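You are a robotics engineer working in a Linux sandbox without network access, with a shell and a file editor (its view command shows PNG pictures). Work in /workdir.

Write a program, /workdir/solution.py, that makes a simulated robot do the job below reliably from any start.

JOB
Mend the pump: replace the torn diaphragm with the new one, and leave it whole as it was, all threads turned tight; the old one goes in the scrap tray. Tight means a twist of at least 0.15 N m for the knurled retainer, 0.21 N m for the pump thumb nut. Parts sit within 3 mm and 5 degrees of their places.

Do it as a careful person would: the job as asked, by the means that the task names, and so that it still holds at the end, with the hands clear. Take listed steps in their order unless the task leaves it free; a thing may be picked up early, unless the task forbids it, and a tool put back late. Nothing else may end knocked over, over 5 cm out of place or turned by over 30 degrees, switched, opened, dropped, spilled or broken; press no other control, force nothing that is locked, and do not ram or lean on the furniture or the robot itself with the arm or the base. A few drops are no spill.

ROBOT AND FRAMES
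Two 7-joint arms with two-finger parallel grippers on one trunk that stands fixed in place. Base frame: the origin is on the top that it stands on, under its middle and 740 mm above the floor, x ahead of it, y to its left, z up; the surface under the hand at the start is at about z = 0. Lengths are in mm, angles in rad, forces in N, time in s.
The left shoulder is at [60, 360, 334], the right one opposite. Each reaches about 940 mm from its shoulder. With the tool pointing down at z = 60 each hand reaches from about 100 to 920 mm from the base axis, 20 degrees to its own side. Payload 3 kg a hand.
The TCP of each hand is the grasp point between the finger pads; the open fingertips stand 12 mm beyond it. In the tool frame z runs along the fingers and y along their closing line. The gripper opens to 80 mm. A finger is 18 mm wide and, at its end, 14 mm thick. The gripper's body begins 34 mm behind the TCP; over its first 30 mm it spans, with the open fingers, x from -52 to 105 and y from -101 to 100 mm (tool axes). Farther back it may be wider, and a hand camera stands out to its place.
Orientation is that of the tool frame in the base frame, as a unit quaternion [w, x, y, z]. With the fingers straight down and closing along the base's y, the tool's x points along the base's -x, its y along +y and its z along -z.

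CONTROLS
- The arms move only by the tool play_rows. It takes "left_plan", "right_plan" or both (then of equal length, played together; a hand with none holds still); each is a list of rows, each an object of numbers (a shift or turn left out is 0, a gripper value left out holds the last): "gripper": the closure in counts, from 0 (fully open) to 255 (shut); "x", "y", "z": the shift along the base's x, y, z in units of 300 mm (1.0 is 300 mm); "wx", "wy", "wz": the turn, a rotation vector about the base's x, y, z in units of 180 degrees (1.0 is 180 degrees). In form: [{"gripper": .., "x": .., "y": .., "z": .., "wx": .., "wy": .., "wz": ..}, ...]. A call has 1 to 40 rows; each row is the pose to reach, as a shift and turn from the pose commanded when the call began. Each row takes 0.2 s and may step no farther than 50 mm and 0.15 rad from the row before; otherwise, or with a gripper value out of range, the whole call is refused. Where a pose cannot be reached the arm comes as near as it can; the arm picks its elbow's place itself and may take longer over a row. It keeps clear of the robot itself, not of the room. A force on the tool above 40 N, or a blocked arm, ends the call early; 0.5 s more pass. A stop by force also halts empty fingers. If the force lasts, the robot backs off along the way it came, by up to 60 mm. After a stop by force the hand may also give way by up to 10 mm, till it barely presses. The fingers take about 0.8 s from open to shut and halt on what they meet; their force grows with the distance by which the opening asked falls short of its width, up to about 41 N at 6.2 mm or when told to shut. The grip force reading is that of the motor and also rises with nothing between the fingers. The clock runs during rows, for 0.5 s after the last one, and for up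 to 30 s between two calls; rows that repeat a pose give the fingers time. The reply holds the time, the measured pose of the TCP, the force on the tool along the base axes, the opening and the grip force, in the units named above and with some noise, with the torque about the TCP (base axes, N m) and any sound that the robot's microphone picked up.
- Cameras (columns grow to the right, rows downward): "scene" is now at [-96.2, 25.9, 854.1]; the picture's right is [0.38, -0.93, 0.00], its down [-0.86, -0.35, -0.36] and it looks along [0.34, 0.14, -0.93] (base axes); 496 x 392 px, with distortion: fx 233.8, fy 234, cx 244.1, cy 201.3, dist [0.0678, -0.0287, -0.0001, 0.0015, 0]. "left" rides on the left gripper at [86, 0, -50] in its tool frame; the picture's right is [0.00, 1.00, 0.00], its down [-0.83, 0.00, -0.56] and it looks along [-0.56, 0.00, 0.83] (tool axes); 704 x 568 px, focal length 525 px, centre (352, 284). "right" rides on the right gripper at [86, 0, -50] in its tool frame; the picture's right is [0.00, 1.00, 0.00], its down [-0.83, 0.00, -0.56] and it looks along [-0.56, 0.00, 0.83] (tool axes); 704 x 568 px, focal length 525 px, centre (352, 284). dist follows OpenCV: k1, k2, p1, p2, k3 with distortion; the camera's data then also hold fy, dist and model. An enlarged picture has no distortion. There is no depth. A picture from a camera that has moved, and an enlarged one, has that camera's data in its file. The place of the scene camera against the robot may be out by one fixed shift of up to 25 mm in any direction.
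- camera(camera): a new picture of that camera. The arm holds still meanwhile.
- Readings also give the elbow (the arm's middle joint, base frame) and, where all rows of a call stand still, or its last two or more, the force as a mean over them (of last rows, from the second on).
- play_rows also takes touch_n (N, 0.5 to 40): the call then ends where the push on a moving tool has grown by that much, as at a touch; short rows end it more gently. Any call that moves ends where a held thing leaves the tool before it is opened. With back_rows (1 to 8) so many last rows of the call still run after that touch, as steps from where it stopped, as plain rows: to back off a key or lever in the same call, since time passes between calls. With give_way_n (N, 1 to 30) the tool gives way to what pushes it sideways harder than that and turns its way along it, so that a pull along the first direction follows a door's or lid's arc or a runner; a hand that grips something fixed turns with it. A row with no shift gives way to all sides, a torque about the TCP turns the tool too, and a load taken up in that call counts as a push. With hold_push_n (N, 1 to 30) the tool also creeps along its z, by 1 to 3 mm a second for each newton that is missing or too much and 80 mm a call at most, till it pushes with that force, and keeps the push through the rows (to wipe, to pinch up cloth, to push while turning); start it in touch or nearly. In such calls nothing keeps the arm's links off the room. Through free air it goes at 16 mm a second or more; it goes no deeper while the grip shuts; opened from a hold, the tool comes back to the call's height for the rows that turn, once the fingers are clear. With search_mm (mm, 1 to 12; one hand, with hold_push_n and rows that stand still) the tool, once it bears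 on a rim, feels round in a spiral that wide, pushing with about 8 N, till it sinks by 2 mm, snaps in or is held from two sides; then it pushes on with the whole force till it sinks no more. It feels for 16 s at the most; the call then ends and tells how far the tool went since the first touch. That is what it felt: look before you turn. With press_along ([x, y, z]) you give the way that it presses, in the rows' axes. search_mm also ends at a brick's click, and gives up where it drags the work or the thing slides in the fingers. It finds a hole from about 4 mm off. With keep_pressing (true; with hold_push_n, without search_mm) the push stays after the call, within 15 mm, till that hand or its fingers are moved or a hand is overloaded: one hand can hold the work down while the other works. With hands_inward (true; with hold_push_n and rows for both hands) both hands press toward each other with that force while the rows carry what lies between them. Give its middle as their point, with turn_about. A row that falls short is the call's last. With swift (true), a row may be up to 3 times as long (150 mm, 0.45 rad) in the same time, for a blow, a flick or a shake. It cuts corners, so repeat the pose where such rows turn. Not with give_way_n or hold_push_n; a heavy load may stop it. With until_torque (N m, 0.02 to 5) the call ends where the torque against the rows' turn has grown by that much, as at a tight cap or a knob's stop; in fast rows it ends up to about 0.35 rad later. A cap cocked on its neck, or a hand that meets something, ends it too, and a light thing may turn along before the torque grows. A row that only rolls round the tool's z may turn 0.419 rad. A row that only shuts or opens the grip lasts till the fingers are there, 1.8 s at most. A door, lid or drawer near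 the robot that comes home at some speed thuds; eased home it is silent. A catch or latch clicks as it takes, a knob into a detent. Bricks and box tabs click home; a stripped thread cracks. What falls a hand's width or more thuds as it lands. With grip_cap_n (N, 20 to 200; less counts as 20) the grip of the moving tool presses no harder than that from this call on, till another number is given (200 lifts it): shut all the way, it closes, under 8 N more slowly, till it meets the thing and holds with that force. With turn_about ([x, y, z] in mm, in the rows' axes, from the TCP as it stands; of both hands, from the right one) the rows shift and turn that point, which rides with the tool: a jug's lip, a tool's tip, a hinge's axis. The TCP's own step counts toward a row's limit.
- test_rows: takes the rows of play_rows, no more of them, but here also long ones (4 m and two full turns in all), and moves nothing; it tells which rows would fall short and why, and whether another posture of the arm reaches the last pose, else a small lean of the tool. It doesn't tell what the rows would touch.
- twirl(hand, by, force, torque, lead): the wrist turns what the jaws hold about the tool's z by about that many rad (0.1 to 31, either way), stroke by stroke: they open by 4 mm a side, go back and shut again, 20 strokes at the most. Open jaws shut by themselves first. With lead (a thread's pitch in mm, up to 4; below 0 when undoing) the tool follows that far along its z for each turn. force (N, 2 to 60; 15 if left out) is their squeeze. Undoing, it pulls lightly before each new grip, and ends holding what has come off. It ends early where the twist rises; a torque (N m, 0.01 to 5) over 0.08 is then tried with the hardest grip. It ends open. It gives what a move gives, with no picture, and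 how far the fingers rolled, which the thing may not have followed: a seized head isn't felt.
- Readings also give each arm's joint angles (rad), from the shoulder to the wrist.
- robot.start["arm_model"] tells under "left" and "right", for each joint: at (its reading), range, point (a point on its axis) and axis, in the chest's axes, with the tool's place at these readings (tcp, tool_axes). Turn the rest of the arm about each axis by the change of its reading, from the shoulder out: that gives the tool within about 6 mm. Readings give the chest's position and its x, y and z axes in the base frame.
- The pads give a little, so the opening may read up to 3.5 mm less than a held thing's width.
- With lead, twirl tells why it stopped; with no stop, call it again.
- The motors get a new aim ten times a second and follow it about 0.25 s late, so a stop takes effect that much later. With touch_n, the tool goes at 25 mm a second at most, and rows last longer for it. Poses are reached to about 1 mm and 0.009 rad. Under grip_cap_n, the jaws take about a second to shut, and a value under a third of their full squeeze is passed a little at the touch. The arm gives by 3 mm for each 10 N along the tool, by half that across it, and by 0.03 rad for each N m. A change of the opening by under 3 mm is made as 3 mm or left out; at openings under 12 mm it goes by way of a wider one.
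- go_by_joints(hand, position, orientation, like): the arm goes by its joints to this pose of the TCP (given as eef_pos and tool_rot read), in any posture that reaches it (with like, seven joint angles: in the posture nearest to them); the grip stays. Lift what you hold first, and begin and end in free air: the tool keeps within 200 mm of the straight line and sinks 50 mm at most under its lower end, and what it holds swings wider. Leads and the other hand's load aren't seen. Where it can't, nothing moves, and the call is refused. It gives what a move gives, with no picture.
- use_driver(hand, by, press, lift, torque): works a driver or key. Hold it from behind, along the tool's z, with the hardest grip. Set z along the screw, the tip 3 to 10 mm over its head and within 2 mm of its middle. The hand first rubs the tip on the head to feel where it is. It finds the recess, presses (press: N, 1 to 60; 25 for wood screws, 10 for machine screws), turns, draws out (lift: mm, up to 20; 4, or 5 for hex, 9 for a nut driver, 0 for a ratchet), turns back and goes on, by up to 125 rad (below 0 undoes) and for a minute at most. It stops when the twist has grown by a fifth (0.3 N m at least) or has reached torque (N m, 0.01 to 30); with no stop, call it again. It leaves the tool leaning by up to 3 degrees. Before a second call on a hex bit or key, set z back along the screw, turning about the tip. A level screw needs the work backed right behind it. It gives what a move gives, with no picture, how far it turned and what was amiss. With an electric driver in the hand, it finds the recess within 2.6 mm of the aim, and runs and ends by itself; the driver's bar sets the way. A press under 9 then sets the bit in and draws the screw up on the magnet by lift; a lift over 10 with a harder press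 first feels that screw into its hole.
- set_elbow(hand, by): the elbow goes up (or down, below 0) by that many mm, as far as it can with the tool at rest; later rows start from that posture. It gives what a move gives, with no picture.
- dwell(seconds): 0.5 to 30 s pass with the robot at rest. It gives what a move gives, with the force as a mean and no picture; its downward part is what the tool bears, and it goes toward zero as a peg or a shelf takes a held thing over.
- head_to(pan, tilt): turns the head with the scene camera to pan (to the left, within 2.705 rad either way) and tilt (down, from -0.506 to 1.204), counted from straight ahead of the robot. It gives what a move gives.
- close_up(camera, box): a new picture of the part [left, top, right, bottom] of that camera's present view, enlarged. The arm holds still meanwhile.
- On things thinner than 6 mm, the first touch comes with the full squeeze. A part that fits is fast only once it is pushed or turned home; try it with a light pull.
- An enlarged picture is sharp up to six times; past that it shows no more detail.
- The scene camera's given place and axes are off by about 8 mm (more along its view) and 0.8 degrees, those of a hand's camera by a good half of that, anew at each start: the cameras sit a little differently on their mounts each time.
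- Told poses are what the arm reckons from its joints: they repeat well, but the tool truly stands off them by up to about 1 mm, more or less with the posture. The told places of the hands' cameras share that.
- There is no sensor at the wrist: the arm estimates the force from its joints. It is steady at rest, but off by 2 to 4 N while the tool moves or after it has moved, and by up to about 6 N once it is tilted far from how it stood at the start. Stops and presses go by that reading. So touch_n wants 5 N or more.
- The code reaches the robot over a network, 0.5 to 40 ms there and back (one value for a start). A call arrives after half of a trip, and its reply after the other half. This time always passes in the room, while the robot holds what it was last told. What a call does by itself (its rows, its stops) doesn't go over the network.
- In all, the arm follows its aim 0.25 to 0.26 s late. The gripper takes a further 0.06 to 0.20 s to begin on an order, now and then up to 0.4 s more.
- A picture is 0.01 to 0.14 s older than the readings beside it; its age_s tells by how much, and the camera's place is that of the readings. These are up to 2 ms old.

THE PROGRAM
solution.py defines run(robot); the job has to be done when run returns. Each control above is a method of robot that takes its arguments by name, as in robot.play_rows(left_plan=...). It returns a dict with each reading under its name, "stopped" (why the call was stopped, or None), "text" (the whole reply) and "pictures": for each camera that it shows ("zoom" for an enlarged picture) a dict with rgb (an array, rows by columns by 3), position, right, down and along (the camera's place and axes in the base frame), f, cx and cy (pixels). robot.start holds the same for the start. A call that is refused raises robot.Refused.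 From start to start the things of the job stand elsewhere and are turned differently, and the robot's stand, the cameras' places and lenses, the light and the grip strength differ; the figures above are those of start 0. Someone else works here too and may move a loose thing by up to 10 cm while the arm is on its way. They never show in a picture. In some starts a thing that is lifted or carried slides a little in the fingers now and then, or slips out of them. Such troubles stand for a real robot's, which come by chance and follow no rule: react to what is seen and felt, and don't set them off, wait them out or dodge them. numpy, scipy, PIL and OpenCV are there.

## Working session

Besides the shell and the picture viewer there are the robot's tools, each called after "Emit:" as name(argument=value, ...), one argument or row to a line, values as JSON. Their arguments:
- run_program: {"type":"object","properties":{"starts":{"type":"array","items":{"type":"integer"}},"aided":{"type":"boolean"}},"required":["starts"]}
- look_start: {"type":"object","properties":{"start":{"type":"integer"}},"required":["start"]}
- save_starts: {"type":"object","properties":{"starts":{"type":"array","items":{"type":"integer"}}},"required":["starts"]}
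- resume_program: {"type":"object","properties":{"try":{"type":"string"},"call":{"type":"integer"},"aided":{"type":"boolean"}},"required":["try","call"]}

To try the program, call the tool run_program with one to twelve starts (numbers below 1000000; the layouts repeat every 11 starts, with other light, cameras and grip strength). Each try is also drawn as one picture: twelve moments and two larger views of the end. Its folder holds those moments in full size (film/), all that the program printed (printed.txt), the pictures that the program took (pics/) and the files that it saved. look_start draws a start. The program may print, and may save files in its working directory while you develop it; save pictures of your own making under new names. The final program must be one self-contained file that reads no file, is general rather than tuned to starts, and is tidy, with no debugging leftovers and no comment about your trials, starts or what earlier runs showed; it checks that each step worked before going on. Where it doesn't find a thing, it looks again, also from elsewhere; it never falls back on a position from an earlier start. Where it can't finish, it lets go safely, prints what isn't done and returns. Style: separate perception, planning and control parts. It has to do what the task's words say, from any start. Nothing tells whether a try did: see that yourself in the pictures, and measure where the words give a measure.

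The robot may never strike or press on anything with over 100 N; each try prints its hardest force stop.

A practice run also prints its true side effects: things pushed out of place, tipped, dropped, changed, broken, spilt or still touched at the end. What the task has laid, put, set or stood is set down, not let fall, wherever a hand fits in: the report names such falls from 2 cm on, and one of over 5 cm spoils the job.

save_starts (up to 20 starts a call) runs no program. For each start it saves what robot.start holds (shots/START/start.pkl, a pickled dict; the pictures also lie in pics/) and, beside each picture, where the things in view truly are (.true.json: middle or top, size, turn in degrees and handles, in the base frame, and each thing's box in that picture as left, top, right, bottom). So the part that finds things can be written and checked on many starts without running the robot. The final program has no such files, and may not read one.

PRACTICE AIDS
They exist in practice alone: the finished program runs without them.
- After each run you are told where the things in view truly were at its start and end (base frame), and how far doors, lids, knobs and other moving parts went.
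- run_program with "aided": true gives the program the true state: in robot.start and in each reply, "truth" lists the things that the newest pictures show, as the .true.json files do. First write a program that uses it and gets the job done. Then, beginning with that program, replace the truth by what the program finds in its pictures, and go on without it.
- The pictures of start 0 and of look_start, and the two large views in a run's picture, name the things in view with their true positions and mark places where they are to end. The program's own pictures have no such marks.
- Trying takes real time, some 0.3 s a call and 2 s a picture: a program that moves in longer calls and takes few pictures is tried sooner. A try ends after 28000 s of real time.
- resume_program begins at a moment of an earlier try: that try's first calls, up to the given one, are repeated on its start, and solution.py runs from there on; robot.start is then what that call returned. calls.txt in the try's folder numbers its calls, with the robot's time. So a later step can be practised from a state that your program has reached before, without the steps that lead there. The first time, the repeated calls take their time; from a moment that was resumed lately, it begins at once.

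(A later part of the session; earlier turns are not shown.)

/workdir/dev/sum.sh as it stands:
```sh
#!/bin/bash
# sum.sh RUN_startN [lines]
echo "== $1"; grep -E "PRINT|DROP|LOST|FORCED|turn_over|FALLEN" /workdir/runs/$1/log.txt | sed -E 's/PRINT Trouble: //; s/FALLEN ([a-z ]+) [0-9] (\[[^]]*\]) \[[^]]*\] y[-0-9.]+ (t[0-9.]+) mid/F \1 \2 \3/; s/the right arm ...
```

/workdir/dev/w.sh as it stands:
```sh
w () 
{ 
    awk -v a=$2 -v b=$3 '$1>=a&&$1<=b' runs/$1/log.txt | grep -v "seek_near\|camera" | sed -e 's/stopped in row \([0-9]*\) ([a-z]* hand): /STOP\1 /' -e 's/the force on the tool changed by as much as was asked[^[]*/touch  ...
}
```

```bash
cd /workdir; for s in 93 96 98; do dev/sum.sh 035_start$s 45; done
```

```text
== 035_start93
 157.8 DROP thumb nut [305. -20. 185.]
 193.3 F thumb nut [349. 19.] t180.0 [348.4 19.8 8.5] sup 0.92 tint 1.00 [([246, 108, 139.0], -72, 0), ([348, 21, 9.0], -97, 180)]
 239.3 the thumb nut may not stand upright yet.
 276.7 F thumb nut [ 409. -115.] t180.0 [ 409.4 -115.1 8.5] sup 0.87 tint 1.00 [([246, 108, 139.0], -72, 0), ([409, -114, 9.0], 90, 180
 288.5 row 11: the arm was blocked (forearm on something outside); the commanded pose is now the measured one.
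 324.7 F thumb nut [ 409. -115.] t180.0 [ 409.5 -115.1 8.5] sup 0.87 tint 1.00 [([246, 108, 139.0], -72, 0), ([409, -114, 9.0], 90, 180
 359.5 row 20: the force on the tool passed its limit at 40 N
 375.4 the thumb nut may not stand upright yet.
 408.8 F thumb nut [ 451. -100.] t0.0 [450.6 -99.8 8.5] sup 0.87 tint 1.00 [([246, 108, 139.0], -72, 0), ([451, -99, 9.0], -66, 0)]
 427.8 DROP thumb nut [ 451. -100. 100.]
 469.3 F thumb nut [ 444. -114.] t0.0 [ 444.1 -114.6 8.5] sup 0.90 tint 1.00 [([246, 108, 139.0], -72, 0), ([444, -114, 9.0], -65, 0)]
 904.7 DROP new diaphragm [227. 551. 83.]
 934.0 F new diaphragm [230. 527.] t0.0 [184.5 528.6 21.2] sup 0.22 tint 1.00 [([169, 520, 10.0], -33, 0)]
 934.0 the new diaphragm is not as expected.
 963.5 F new diaphragm [168. 520.] t0.0 [167.9 519.1 10. ] sup 0.58 tint 1.00 [([169, 520, 10.0], -33, 0)]
 1273.5 DROP head gasket [253. 56. 185.]
 1302.7 F head gasket [171. 65.] t8.6 [172. 64.6 5.1] sup 0.85 tint 0.93 [([172, 66, 6.0], -74, 171)]
 1323.8 the fingers met something on their way down.
 1361.7 F head gasket [170. 65.] t8.5 [172.2 64.7 5.3] sup 0.87 tint 0.93 [([172, 66, 6.0], -74, 171)]
 1384.2 the fingers met something on their way down.
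 1418.4 F head gasket [172. 65.] t8.8 [172.1 64.6 5.6] sup 0.86 tint 0.93 [([172, 66, 6.0], -74, 171)]
 1439.6 the fingers met something on their way down.
 1475.9 F head gasket [170. 73.] t9.2 [171.3 72.4 5.9] sup 0.83 tint 0.93 [([171, 73, 6.0], -76, 171)]
 1495.6 the fingers met something on their way down.
 1532.8 F head gasket [170. 84.] t10.8 [169.9 83.6 5.7] sup 0.83 tint 0.94 [([170, 85, 7.0], -77, 171)]
 1553.8 the fingers met something on their way down.
 1591.1 F head gasket [168. 96.] t9.3 [169. 94.3 6. ] sup 0.87 tint 0.90 [([169, 95, 7.0], -79, 170)]
 1614.0 the fingers met something on their way down.
 1655.3 F head gasket [167. 106.] t9.6 [167.4 105.4 6.1] sup 0.86 tint 0.88 [([167, 106, 7.0], -79, 170)]
 1683.4 the fingers met something on their way down.
 1722.2 F head gasket [166. 118.] t9.7 [166.3 117.5 6.4] sup 0.86 tint 0.85 [([166, 118, 7.0], -80, 170)]
 1748.3 the fingers met something on their way down.
 1786.4 F head gasket [165. 132.] t10.5 [166. 130.1 6.5] sup 0.85 tint 0.88 [([166, 131, 7.0], -83, 170)]
 1818.4 the fingers met something on their way down.
 1855.6 F head gasket [164. 130.] t10.4 [166.2 130. 6.4] sup 0.86 tint 0.88 [([166, 131, 7.0], -83, 170)]
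 1881.5 the fingers met something on their way down.
 1915.1 F head gasket [167. 140.] t4.8 [167.2 139.3 5.7] sup 0.85 tint 0.89 [([167, 140, 7.0], -87, 175)]
 1940.4 the fingers met something on their way down.
 1974.5 F head gasket [167. 151.] t4.4 [167.1 149.4 5.4] sup 0.85 tint 0.91 [([167, 150, 7.0], -92, 175)]
 2001.8 the fingers met something on their way down.
 2035.2 F head gasket [165. 165.] t0.0 [165.9 164.3 2. ] sup 0.84 tint 0.93 [([166, 165, 2.0], -95, 180)]
 2062.5 DROP head gasket [258. 64. 167.]
 2078.1 the head gasket has shifted in the fingers.
 2151.0 PRINT Traceback (most recent call last):
== 035_start96
 493.5 DROP torn diaphragm [180. -39. 185.]
 527.4 F torn diaphragm [130. -22.] t0.0 [130. -22.7 2. ] sup 0.85 tint 1.00 [([130, -22, 2.0], -132, 0)]
 549.2 DROP torn diaphragm [147. -52. 185.]
 580.4 F torn diaphragm [140. -49.] t0.0 [141. -49.8 2. ] sup 0.82 tint 0.89 [([141, -49, 2.0], -176, 0)]
 711.2 DROP new diaphragm [257. 15. 185.]
 743.2 F new diaphragm [239. 87.] t89.3 [239. 81.4 105.3] sup 0.18 tint 0.99 [([268, -58, 2.0], 138, 180)]
 764.4 F new diaphragm [269. -56.] t0.0 [267.1 -58.1 2. ] sup 0.81 tint 1.00 [([268, -58, 2.0], 138, 180)]
 783.8 row 39: the force on the tool passed its limit at 40 N
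 821.7 F new diaphragm [267. -58.] t0.0 [267. -58.1 2. ] sup 0.81 tint 1.00 [([268, -58, 2.0], 138, 180)]
 841.0 the fingers met something on their way down.
 876.5 F new diaphragm [267. -57.] t0.0 [267.2 -58.3 2. ] sup 0.77 tint 1.00 [([268, -58, 2.0], 138, 180)]
 896.0 the fingers met something on their way down.
 934.3 F new diaphragm [267. -57.] t0.0 [267.3 -58.3 2. ] sup 0.78 tint 1.00 [([268, -58, 2.0], 138, 180)]
 955.2 row 38: the force on the tool passed its limit at 40 N
 993.8 F new diaphragm [267. -58.] t0.0 [267.1 -57.9 2. ] sup 0.83 tint 1.00 [([268, -58, 2.0], 138, 180)]
 1013.7 F new diaphragm [281. -91.] t0.0 [266.6 -58. 2. ] sup 0.85 tint 1.00 [([268, -58, 2.0], 138, 180)]
 1033.3 the fingers met something on their way down.
 1071.3 F new diaphragm [267. -58.] t0.0 [267.1 -58.2 2. ] sup 0.79 tint 1.00 [([268, -58, 2.0], 138, 180)]
 1090.7 F new diaphragm [281. -91.] t0.0 [266.7 -58.2 2. ] sup 0.78 tint 1.00 [([268, -58, 2.0], 138, 180)]
 1110.8 F new diaphragm [243. 28.] t56.4 [234.7 6.9 75.3] sup 0.28 tint 1.00 [([268, -58, 2.0], 138, 180)]
 1135.4 F new diaphragm [288. 29.] t88.0 [271.1 37.4 51.2] sup 0.35 tint 0.95 [([268, -58, 2.0], 138, 180)]
 1162.3 F new diaphragm [199. 18.] t88.4 [234.9 -26.6 35.7] sup 0.28 tint 0.60 [([268, -58, 2.0], 138, 180)]
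 1179.7 F new diaphragm [385. -49.] t51.0 [397.9 -67.7 65.5] sup 0.11 tint 0.98 [([268, -58, 2.0], 138, 180)]
 1202.2 F new diaphragm [ 210. -323.] t91.2 [ 217.3 -367.4 47. ] sup 0.52 tint 1.00 [([268, -58, 2.0], 138, 180)]
 1223.1 F new diaphragm [ 217. -367.] t90.4 [ 215.6 -364. 2.2] sup 0.43 tint 1.00 [([268, -58, 2.0], 138, 180)]
 1246.6 F new diaphragm [ 344. -161.] t72.9 [ 357.1 -162.7 22.3] sup 0.06 tint 0.44 [([268, -58, 2.0], 138, 180)]
 1279.0 F new diaphragm [ 127. -136.] t13.4 [ 126.4 -136.4 7.6] sup 0.10 tint 0.06 [([268, -58, 2.0], 138, 180)]
 1296.9 row 38: the force on the tool passed its limit at 40 N
 1331.0 F new diaphragm [267. -58.] t0.0 [267.1 -58.3 2. ] sup 0.77 tint 1.00 [([268, -58, 2.0], 138, 180)]
 1349.7 F new diaphragm [281. -91.] t0.0 [266.8 -58. 2. ] sup 0.85 tint 1.00 [([268, -58, 2.0], 138, 180)]
 1368.8 F new diaphragm [288. 29.] t90.6 [271.3 46.8 47.8] sup 0.36 tint 0.96 [([268, -58, 2.0], 138, 180)]
 1398.8 F new diaphragm [242. 28.] t89.8 [234.1 21.7 88.1] sup 0.33 tint 0.90 [([268, -58, 2.0], 138, 180)]
 1417.5 F new diaphragm [403. 194.] t74.3 [407.1 156.7 21.9] sup 0.33 tint 0.69 [([268, -58, 2.0], 138, 180)]
 1432.8 F new diaphragm [199. 17.] t92.4 [235.6 -28. 27.4] sup 0.22 tint 0.60 [([268, -58, 2.0], 138, 180)]
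 1451.7 F new diaphragm [385. -49.] t17.2 [389.3 -43. 57.9] sup 0.20 tint 0.85 [([268, -58, 2.0], 138, 180)]
 1474.7 F new diaphragm [ 197. -327.] t93.3 [ 219.9 -370.4 27.4] sup 0.63 tint 1.00 [([268, -58, 2.0], 138, 180)]
 1495.5 F new diaphragm [ 220. -370.] t88.7 [ 223.9 -373.4 22.2] sup 0.46 tint 1.00 [([268, -58, 2.0], 138, 180)]
 1521.9 F new diaphragm [ 344. -161.] t71.0 [ 357.7 -163.1 23.2] sup 0.03 tint 0.43 [([268, -58, 2.0], 138, 180)]
 1545.7 the fingers met something on their way down.
 1585.9 F new diaphragm [267. -58.] t0.0 [267.1 -58.3 2. ] sup 0.77 tint 1.00 [([268, -58, 2.0], 138, 180)]
 1605.0 F new diaphragm [281. -91.] t0.0 [266.6 -58. 2. ] sup 0.83 tint 1.00 [([268, -58, 2.0], 138, 180)]
 1625.1 F new diaphragm [242. 29.] t89.6 [233.6 22.2 88.8] sup 0.26 tint 0.89 [([268, -58, 2.0], 138, 180)]
 1650.2 F new diaphragm [287. 30.] t88.0 [273.7 36.7 33.4] sup 0.38 tint 0.94 [([268, -58, 2.0], 138, 180)]
 1677.3 F new diaphragm [198. 18.] t89.8 [234.4 -25.1 34.3] sup 0.27 tint 0.67 [([268, -58, 2.0], 138, 180)]
 1694.7 F new diaphragm [385. -49.] t68.5 [351. -44.3 70. ] sup 0.29 tint 0.62 [([268, -58, 2.0], 138, 180)]
== 035_start98
 320.2 DROP head gasket [240. -90. 185.]
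 355.3 F head gasket [295. -57.] t10.5 [296.9 -57.1 11.9] sup 0.76 tint 0.93 [([298, -56, 13.0], -110, 169)]
 387.3 row 1: the force on the tool passed its limit at 40 N
 419.1 the fingers met something on their way down.
 448.8 F head gasket [ 389. -119.] t0.0 [ 389.4 -119.2 20.8] sup 0.74 tint 0.93 [([391, -119, 22.0], -46, 180)]
 471.5 F head gasket [ 389. -119.] t0.0 [ 389.5 -119.4 21.1] sup 0.83 tint 0.93 [([391, -119, 22.0], -46, 180)]
 501.3 the head gasket had to be shoved into the open.
 530.7 F head gasket [ 457. -180.] t0.0 [ 455.6 -180. 21.1] sup 0.85 tint 0.93 [([457, -179, 22.0], -41, 180)]
 561.3 F pump head [ 391. -119.] t0.0 [ 429.6 -165.5 10. ] sup 0.17 tint 0.46 [([433, -170, 10.0], -88, 0)]
 586.6 F pump head [ 441. -171.] t0.0 [ 441.6 -170.2 10. ] sup 0.68 tint 0.46 [([433, -170, 10.0], -88, 0)]
 617.5 F pump head [ 442. -170.] t0.0 [ 441.6 -170.4 10. ] sup 0.65 tint 0.44 [([433, -170, 10.0], -88, 0)]
 641.3 DROP head gasket [ 456. -180. 115.]
 669.2 F head gasket [ 455. -180.] t0.0 [ 454.2 -180.2 20.5] sup 0.84 tint 0.93 [([456, -180, 22.0], -41, 180)]
 689.3 the fingers met something on their way down.
 721.1 F head gasket [ 454. -180.] t0.0 [ 454.1 -180.2 21.3] sup 0.86 tint 0.93 [([456, -180, 22.0], -41, 180)]
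 781.6 DROP valve plate [383. -72. 48.]
 815.6 F valve plate [383. -72.] t0.0 [381.4 -70.2 8.2] sup 0.94 tint 0.97 [([383, -70, 9.0], -107, 0)]
 844.2 DROP valve plate [378. -87. 97.]
 876.8 F valve plate [378. -88.] t0.0 [378. -86. 8.3] sup 0.87 tint 0.96 [([379, -85, 9.0], -109, 0)]
 1172.1 the new diaphragm is not as expected.
 1195.1 F new diaphragm [279. -91.] t36.6 [280.6 -91.9 16.2] sup 0.70 tint 1.00 [([281, -92, 17.0], 130, 36)]
 1209.0 F new diaphragm [281. -92.] t36.3 [280.7 -91.8 16.1] sup 0.75 tint 1.00 [([281, -92, 17.0], 130, 36)]
 1245.8 the new diaphragm is not as expected.
 1267.4 F new diaphragm [279. -91.] t36.0 [280.5 -92.4 15.8] sup 0.72 tint 1.00 [([281, -93, 17.0], 115, 36)]
 1281.3 F new diaphragm [280. -92.] t35.3 [280. -92.1 16.8] sup 0.62 tint 1.00 [([281, -93, 17.0], 115, 36)]
 1306.7 DROP new diaphragm [283. -95. 185.]
 1328.9 F new diaphragm [ 289. -101.] t23.2 [ 276.7 -100.3 9.2] sup 0.50 tint 1.00 [([277, -101, 12.0], -1, 157)]
 1342.5 F new diaphragm [ 277. -100.] t35.0 [ 278.8 -102.1 5.9] sup 0.56 tint 1.00 [([277, -101, 12.0], -1, 157)]
 1358.2 F new diaphragm [ 343. -160.] t73.7 [ 297.8 -115. 2.4] sup 0.16 tint 0.80 [([277, -101, 12.0], -1, 157)]
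 1377.0 F new diaphragm [382. -70.] t92.3 [410.8 -76.3 7.6] sup 0.21 tint 0.77 [([277, -101, 12.0], -1, 157)]
 1397.2 F new diaphragm [565. 90.] t88.5 [546.5 125.6 20.7] sup 0.28 tint 0.90 [([277, -101, 12.0], -1, 157)]
 1502.0 row 8: the force on the tool passed its limit at 40 N
 1540.9 DROP retainer [277. -48. 185.]
 1577.9 F retainer [304. -56.] t0.0 [304.6 -55.1 6.5] sup 0.89 tint 0.85 [([306, -55, 7.0], -54, 0)]
 1598.1 F thumb nut [ 304. -111.] t0.0 [ 305.5 -110.2 8.5] sup 0.81 tint 1.00 [([344, -160, 9.0], -107, 0), ([307, -110, 9.0], -124, 0)
 1885.5 DROP pump head [ 374. -127. 185.]
 1909.5 F pump head [ 452. -155.] t0.0 [ 453.7 -154.3 10. ] sup 0.86 tint 0.97 [([446, -149, 10.0], -115, 0)]
 1937.8 FORCED FLIP
 1937.8 turn_over pump head
 1955.2 row 3: the force on the tool passed its limit at 40 N
 1993.1 F pump head [ 449. -122.] t0.0 [ 449.6 -121.5 10. ] sup 0.87 tint 0.97 [([458, -114, 10.0], 135, 0)]
 2150.5 PRINT Traceback (most recent call last):
```

```bash
cd /workdir; . dev/w.sh; w 035_start89 578 625 130 34; echo; w 035_start94 1252 1275 150 20; grep -i "drop\|fall\|fell" runs/035_start89/*.txt | grep -v log.txt | head
```

```text
 583.0 #277 set_ r 0 [191.5 -148.8 212.1] y-90.2 t5.9 F [-0.9 1.4 -0.9] w 63.9 ['right hand out of reach approached as far as the 
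 585.9 #279 r 12 [191.7 -90.6 96.7] y-116.7 t0.0 F [-1.1 0.4 -1.3] w 63.9 [1.798 -0.164 -0.831 3.014 -0.475 0.267 0.328]
 586.7 #280 set_ r 0 [191.7 -90.6 96.8] y-116.7 t0.0 F [-1.2 0.4 -1.3] w 63.9 ['right hand out of reach approached as far as the a
 587.4 #281 r 1 [191.7 -90.6 96.8] y-116.7 t0.0 F [-1.2 0.3 -1.3] w 63.9 
 588.3 #282 r 2 [191.7 -90.6 96.8] y-116.7 t0.0 F [-1.2 0.4 -1.3] w 63.9 
 596.8 #283 r 40 t [192.3 -90.6 17.1] y-116.7 t0.0 F [-0.9 1.0 -1.9] w 63.9 
 597.9 #284 r 1 [192.3 -90.7 17.1] y-116.7 t0.0 F [-0.7 0.9 -1.9] w 50.1 
 597.9 took [0.4 0.0 -14.0] y0.0 t0.0
 601.5 #285 r 13 [192.1 -91.1 185.3] y-116.6 t0.3 F [-0.1 1.5 -1.8] w 50.1 [1.761 -0.672 -0.819 2.976 -0.688 0.791 0.482]
 601.5 scrap torn diaphragm
 602.4 #287 r 2 [195.8 -89.9 182.5] y-116.5 t6.7 F [-1.1 2.3 -2.2] w 50.1 
 602.4 WATCH torn diaphragm [([195.0 -92.0 172.0] -153.0 7 [166.0 178.0])]
 602.4 expect scrap tray [182.2 -116.9 0.0] y-12.8 t0.0 TRUTH [182.0 -117.0 0] y-102 tNone 
 605.1 #289 r 9 [187.6 -106.4 37.4] y-116.8 t7.1 F [-0.1 1.4 1.6] w 50.1 
 607.0 #290 r 7 t [187.5 -106.2 23.6] y-117.0 t7.0 F [-1.2 1.6 1.3] w 50.1 
 608.1 #291 r 2 [187.6 -106.2 23.5] y-117.0 t7.1 F [-1.2 1.6 1.6] w 58.2 
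 610.9 #292 r 10 [195.8 -89.8 182.4] y-116.7 t6.7 F [0.1 1.9 -0.6] w 58.2 [1.878 -0.62 -0.899 2.894 -0.621 0.899 0.454]
 610.9 WATCH torn diaphragm [([186.0 -109.0 6.0] -152.0 0 [4.0 8.0])]
 610.9 expect scrap tray [182.1 -116.8 0.0] y-12.8 t0.0 TRUTH [182.0 -117.0 0] y-102 tNone 
 610.9 expect torn diaphragm [186.3 -108.2 4.0] y0.0 t0.0 TRUTH [186.0 -109.0 4.0] y-152 t0 
 610.9 STEP 9 fetch the new diaphragm cpu 40
 612.2 #294 r 2 [195.8 -89.8 182.5] y-116.7 t6.8 F [0.0 1.8 -0.7] w 80.1 
 613.1 #296 r 2 [195.8 -89.8 185.0] y-116.7 t6.7 F [-0.2 2.3 -1.6] w 80.1 
 614.8 #297 set_ r 0 [195.8 -89.8 184.9] y-116.7 t6.8 F [0.3 1.2 -0.1] w 80.1 ['right hand out of reach approached as far as the a
 618.5 #299 r 16 [399.5 -430.6 330.1] y179.9 t0.3 F [-1.5 2.8 -1.6] w 80.1 [0.492 -0.78 -0.627 2.649 -0.456 1.21 0.192]
 619.8 #300 set_ r 0 [400.1 -429.8 329.9] y179.9 t0.3 F [-1.2 2.6 -0.2] w 80.1 ['right hand out of reach approached as far as the 
 624.7 #302 l 21 [330.5 610.0 334.8] y60.7 t0.3 F [0.1 -1.1 0.2] w 80.1 [-0.016 -0.705 -0.653 2.587 -0.438 1.192 -2.452]

 1252.2 #643 r 11 [212.8 103.6 170.5] y-60.3 t0.2 F [0.3 -1.2 -1.8] w 49.8 [1.201 0.087 0.051 2.431 -0.005 0.627 -0.833]
 1252.2 hold [-0.6 -0.6 -14.1] y-0.3 t0.4 -> [211.9 103.8 156.4] y-60.5 t0.5 TRUTH [212.7 104.0 156.0] y-60 t0
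 1252.2 BADGE pump head False TRUTH [212.7 104.0 156.0] y-60 t0
 1252.2 FORCED FLIP
 1252.2 turn_over pump head
 1258.8 #646 r 21 [286.3 -128.1 184.7] y143.2 t0.1 F [-0.1 0.3 -1.2] w 49.8 [0.766 -0.422 0.037 2.943 0.03 0.621 1.417]
 1261.9 #647 r 13 [449.4 -120.1 54.0] y135.3 t0.3 F [0.0 -0.8 -2.0] w 49.8 [0.581 0.332 -0.024 2.524 0.017 0.283 1.321]
 1263.0 #648 r 3 [448.9 -120.3 27.9] y135.3 t0.2 F [0.5 -1.4 -2.2] w 49.8 
 1265.5 #649 r 8 t [449.3 -120.1 14.5] y135.3 t0.2 F [0.1 -1.3 -2.7] w 49.8 STOP8 touch 
 1266.2 #650 r 1 [449.5 -120.0 14.3] y135.3 t0.2 F [0.7 -0.6 -1.3] w 49.8 
 1267.3 #651 r 2 [449.5 -120.1 14.2] y134.9 t0.2 F [0.8 -1.0 -0.6] w 63.8 
 1270.0 #652 r 11 [476.8 -147.1 60.9] y135.3 t48.6 F [-0.8 0.3 1.7] w 63.8 [-0.068 0.555 0.314 2.162 0.627 1.047 0.534]
 1271.1 #653 r 3 [482.2 -150.7 38.9] y135.1 t48.4 F [-1.7 0.9 2.6] w 63.8 STOP3 the force on the tool passed its limit at 40 N (the reading 
 1271.1 PRINT Trouble: the right arm did not get there: STOP3 the force on the tool passed its limit at 40 N (the readings are from after the stop); t
 1271.1 recover pump head
 1273.8 #655 r 11 [482.4 -150.8 185.4] y135.1 t48.5 F [-0.4 0.6 1.7] w 63.8 [-0.103 0.279 0.325 2.182 0.634 1.279 0.642]
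 1273.8 review_pump pump head
```

```bash
cd /workdir; . dev/w.sh; w 035_start96 764 786 200 14; w 035_start96 822 842 200 14; echo; w 035_start91 969 979 220 8
```

```text
 764.4 #412 set_ r 0 [214.5 -37.1 213.1] y161.1 t5.6 F [1.2 1.8 2.1] w 64.7 ['right hand out of reach approached as far as the arm can: row 1'] [0.557 -0.438 0.579 2.791 0.473 0.796 1.075]
 764.4 FALLEN new diaphragm 3 [269. -56.] [267.1 -58.1 0.0] y-54.0 t0.0 mid [267.1 -58.1 2. ] sup 0.81 tint 1.00 [([268.0 -58.0 2.0] 138.0 180)]
 764.4 pick_up new diaphragm
 764.4 shove new diaphragm
 770.7 #414 set_ r 0 [214.6 -37.0 213.1] y161.2 t5.6 F [2.1 1.3 2.0] w 64.7 ['right hand out of reach approached as far as the arm can: row 1'] [0.761 -0.4 0.361 2.8 0.346 0.759 1.169]
 773.4 #416 r 11 [304.3 -29.4 92.5] y142.9 t11.4 F [1.1 2.8 3.3] w 64.7 [0.628 0.14 0.29 2.663 0.436 0.384 1.154]
 774.7 #417 r 1 [304.3 -29.4 92.5] y142.5 t11.4 F [0.8 2.9 3.6] w 0.0 
 775.6 #418 r 2 [304.3 -29.4 92.5] y142.5 t11.4 F [0.9 2.9 3.6] w 0.0 
 783.8 #419 r 40 t [292.2 -20.8 21.9] y142.5 t11.3 F [-1.1 2.7 0.0] w 0.0 STOP39 the force on the tool passed its limit at 40 N (the readin 
 783.8 PRINT Trouble: the right arm did not get there: STOP39 the force on the tool passed its limit at 40 N (the readings are from after the stop); the commanded pose is now the measured one.
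 783.8 recover new diaphragm
 784.9 #420 r 2 [291.9 -21.1 21.8] y142.5 t11.3 F [0.0 2.8 0.1] w 22.1 
 830.0 #451 r 12 [316.3 -38.7 88.6] y142.4 t22.9 F [0.7 0.6 2.2] w 43.9 [0.78 0.169 0.051 2.597 0.798 0.559 0.764]
 831.1 #452 r 1 [316.2 -38.7 88.6] y142.4 t22.9 F [0.7 0.6 2.1] w 0.0 
 832.0 #453 r 2 [316.2 -38.7 88.6] y142.4 t22.9 F [0.8 0.6 2.1] w 0.0 
 840.3 #454 r 40 t [293.6 -21.9 23.0] y142.5 t22.9 F [0.5 0.7 2.2] w 0.0 STOP39 touch 
 841.0 #455 r 1 [294.0 -21.4 23.0] y142.5 t22.9 F [-1.2 -0.2 7.9] w 0.0 
 841.0 PRINT Trouble: the fingers met something on their way down.
 841.0 recover new diaphragm

 969.6 #508 set_ l 0 [373.3 433.6 349.2] y95.8 t5.5 F [0.2 -0.8 -0.4] w 64.4 ['left hand out of reach approached as far as the arm can: row 1'] [0.199 -0.792 -0.33 2.691 -0.349 1.239 -1.388]
 969.6 FALLEN new diaphragm 3 [386. 303.] [386.3 303.1 0.0] y180.0 t0.0 mid [386.3 303.1 2. ] sup 0.88 tint 1.00 [([386.0 303.0 2.0] 70.0 0)]
 969.6 pick_up new diaphragm
 969.6 #510 test left hand would fall short: row 7 8 9 10 11 12 13 14 15 16 17 18 (row 7: the arm would meet the robot's body; short by 47.0 mm and 0.0 rad; another posture of 
 969.6 #511 test left hand would fall short: row 8 9 10 11 12 13 14 15 16 17 18 19 (row 8: the arm would meet the robot's body; short by 47.0 mm and 0.0 rad; another posture of
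 969.6 #512 test left hand would fall short: row 5 6 7 8 9 10 11 12 13 14 15 16 (row 5: the arm would meet the robot's body; short by 25.0 mm and 0.175 rad; another posture of 
 969.6 #513 test left hand would fall short: row 6 7 8 9 10 11 12 13 14 15 16 17 (row 6: the arm would meet the robot's body; short by 25.0 mm and 0.175 rad; another posture of
 969.6 #514 test left hand would fall short: row 8 9 10 11 13 (row 8: the arm would meet the robot's body; short by 38.0 mm and 0.052 rad; another posture of the arm reaches the last 
```

```bash
cd /workdir; ls; wc -l src/*.py; ls runs | tail -30
```

```text
dev
pics
runs
shots
solution.py
src
src_031
src_034
start0
   151 src/a_geom.py
   278 src/b_parts.py
   463 src/c_percept.py
   382 src/d_plan.py
   331 src/e_control.py
   610 src/f_job.py
  2215 total
031_start73
031_start74
031_start75
032_start64
033_start64
033_start66
034_start76
034_start77
034_start78
034_start79
034_start80
034_start81
034_start82
034_start83
034_start84
034_start85
034_start86
034_start87
035_start88
035_start89
035_start90
035_start91
035_start92
035_start93
035_start94
035_start95
035_start96
035_start97
035_start98
035_start99
```

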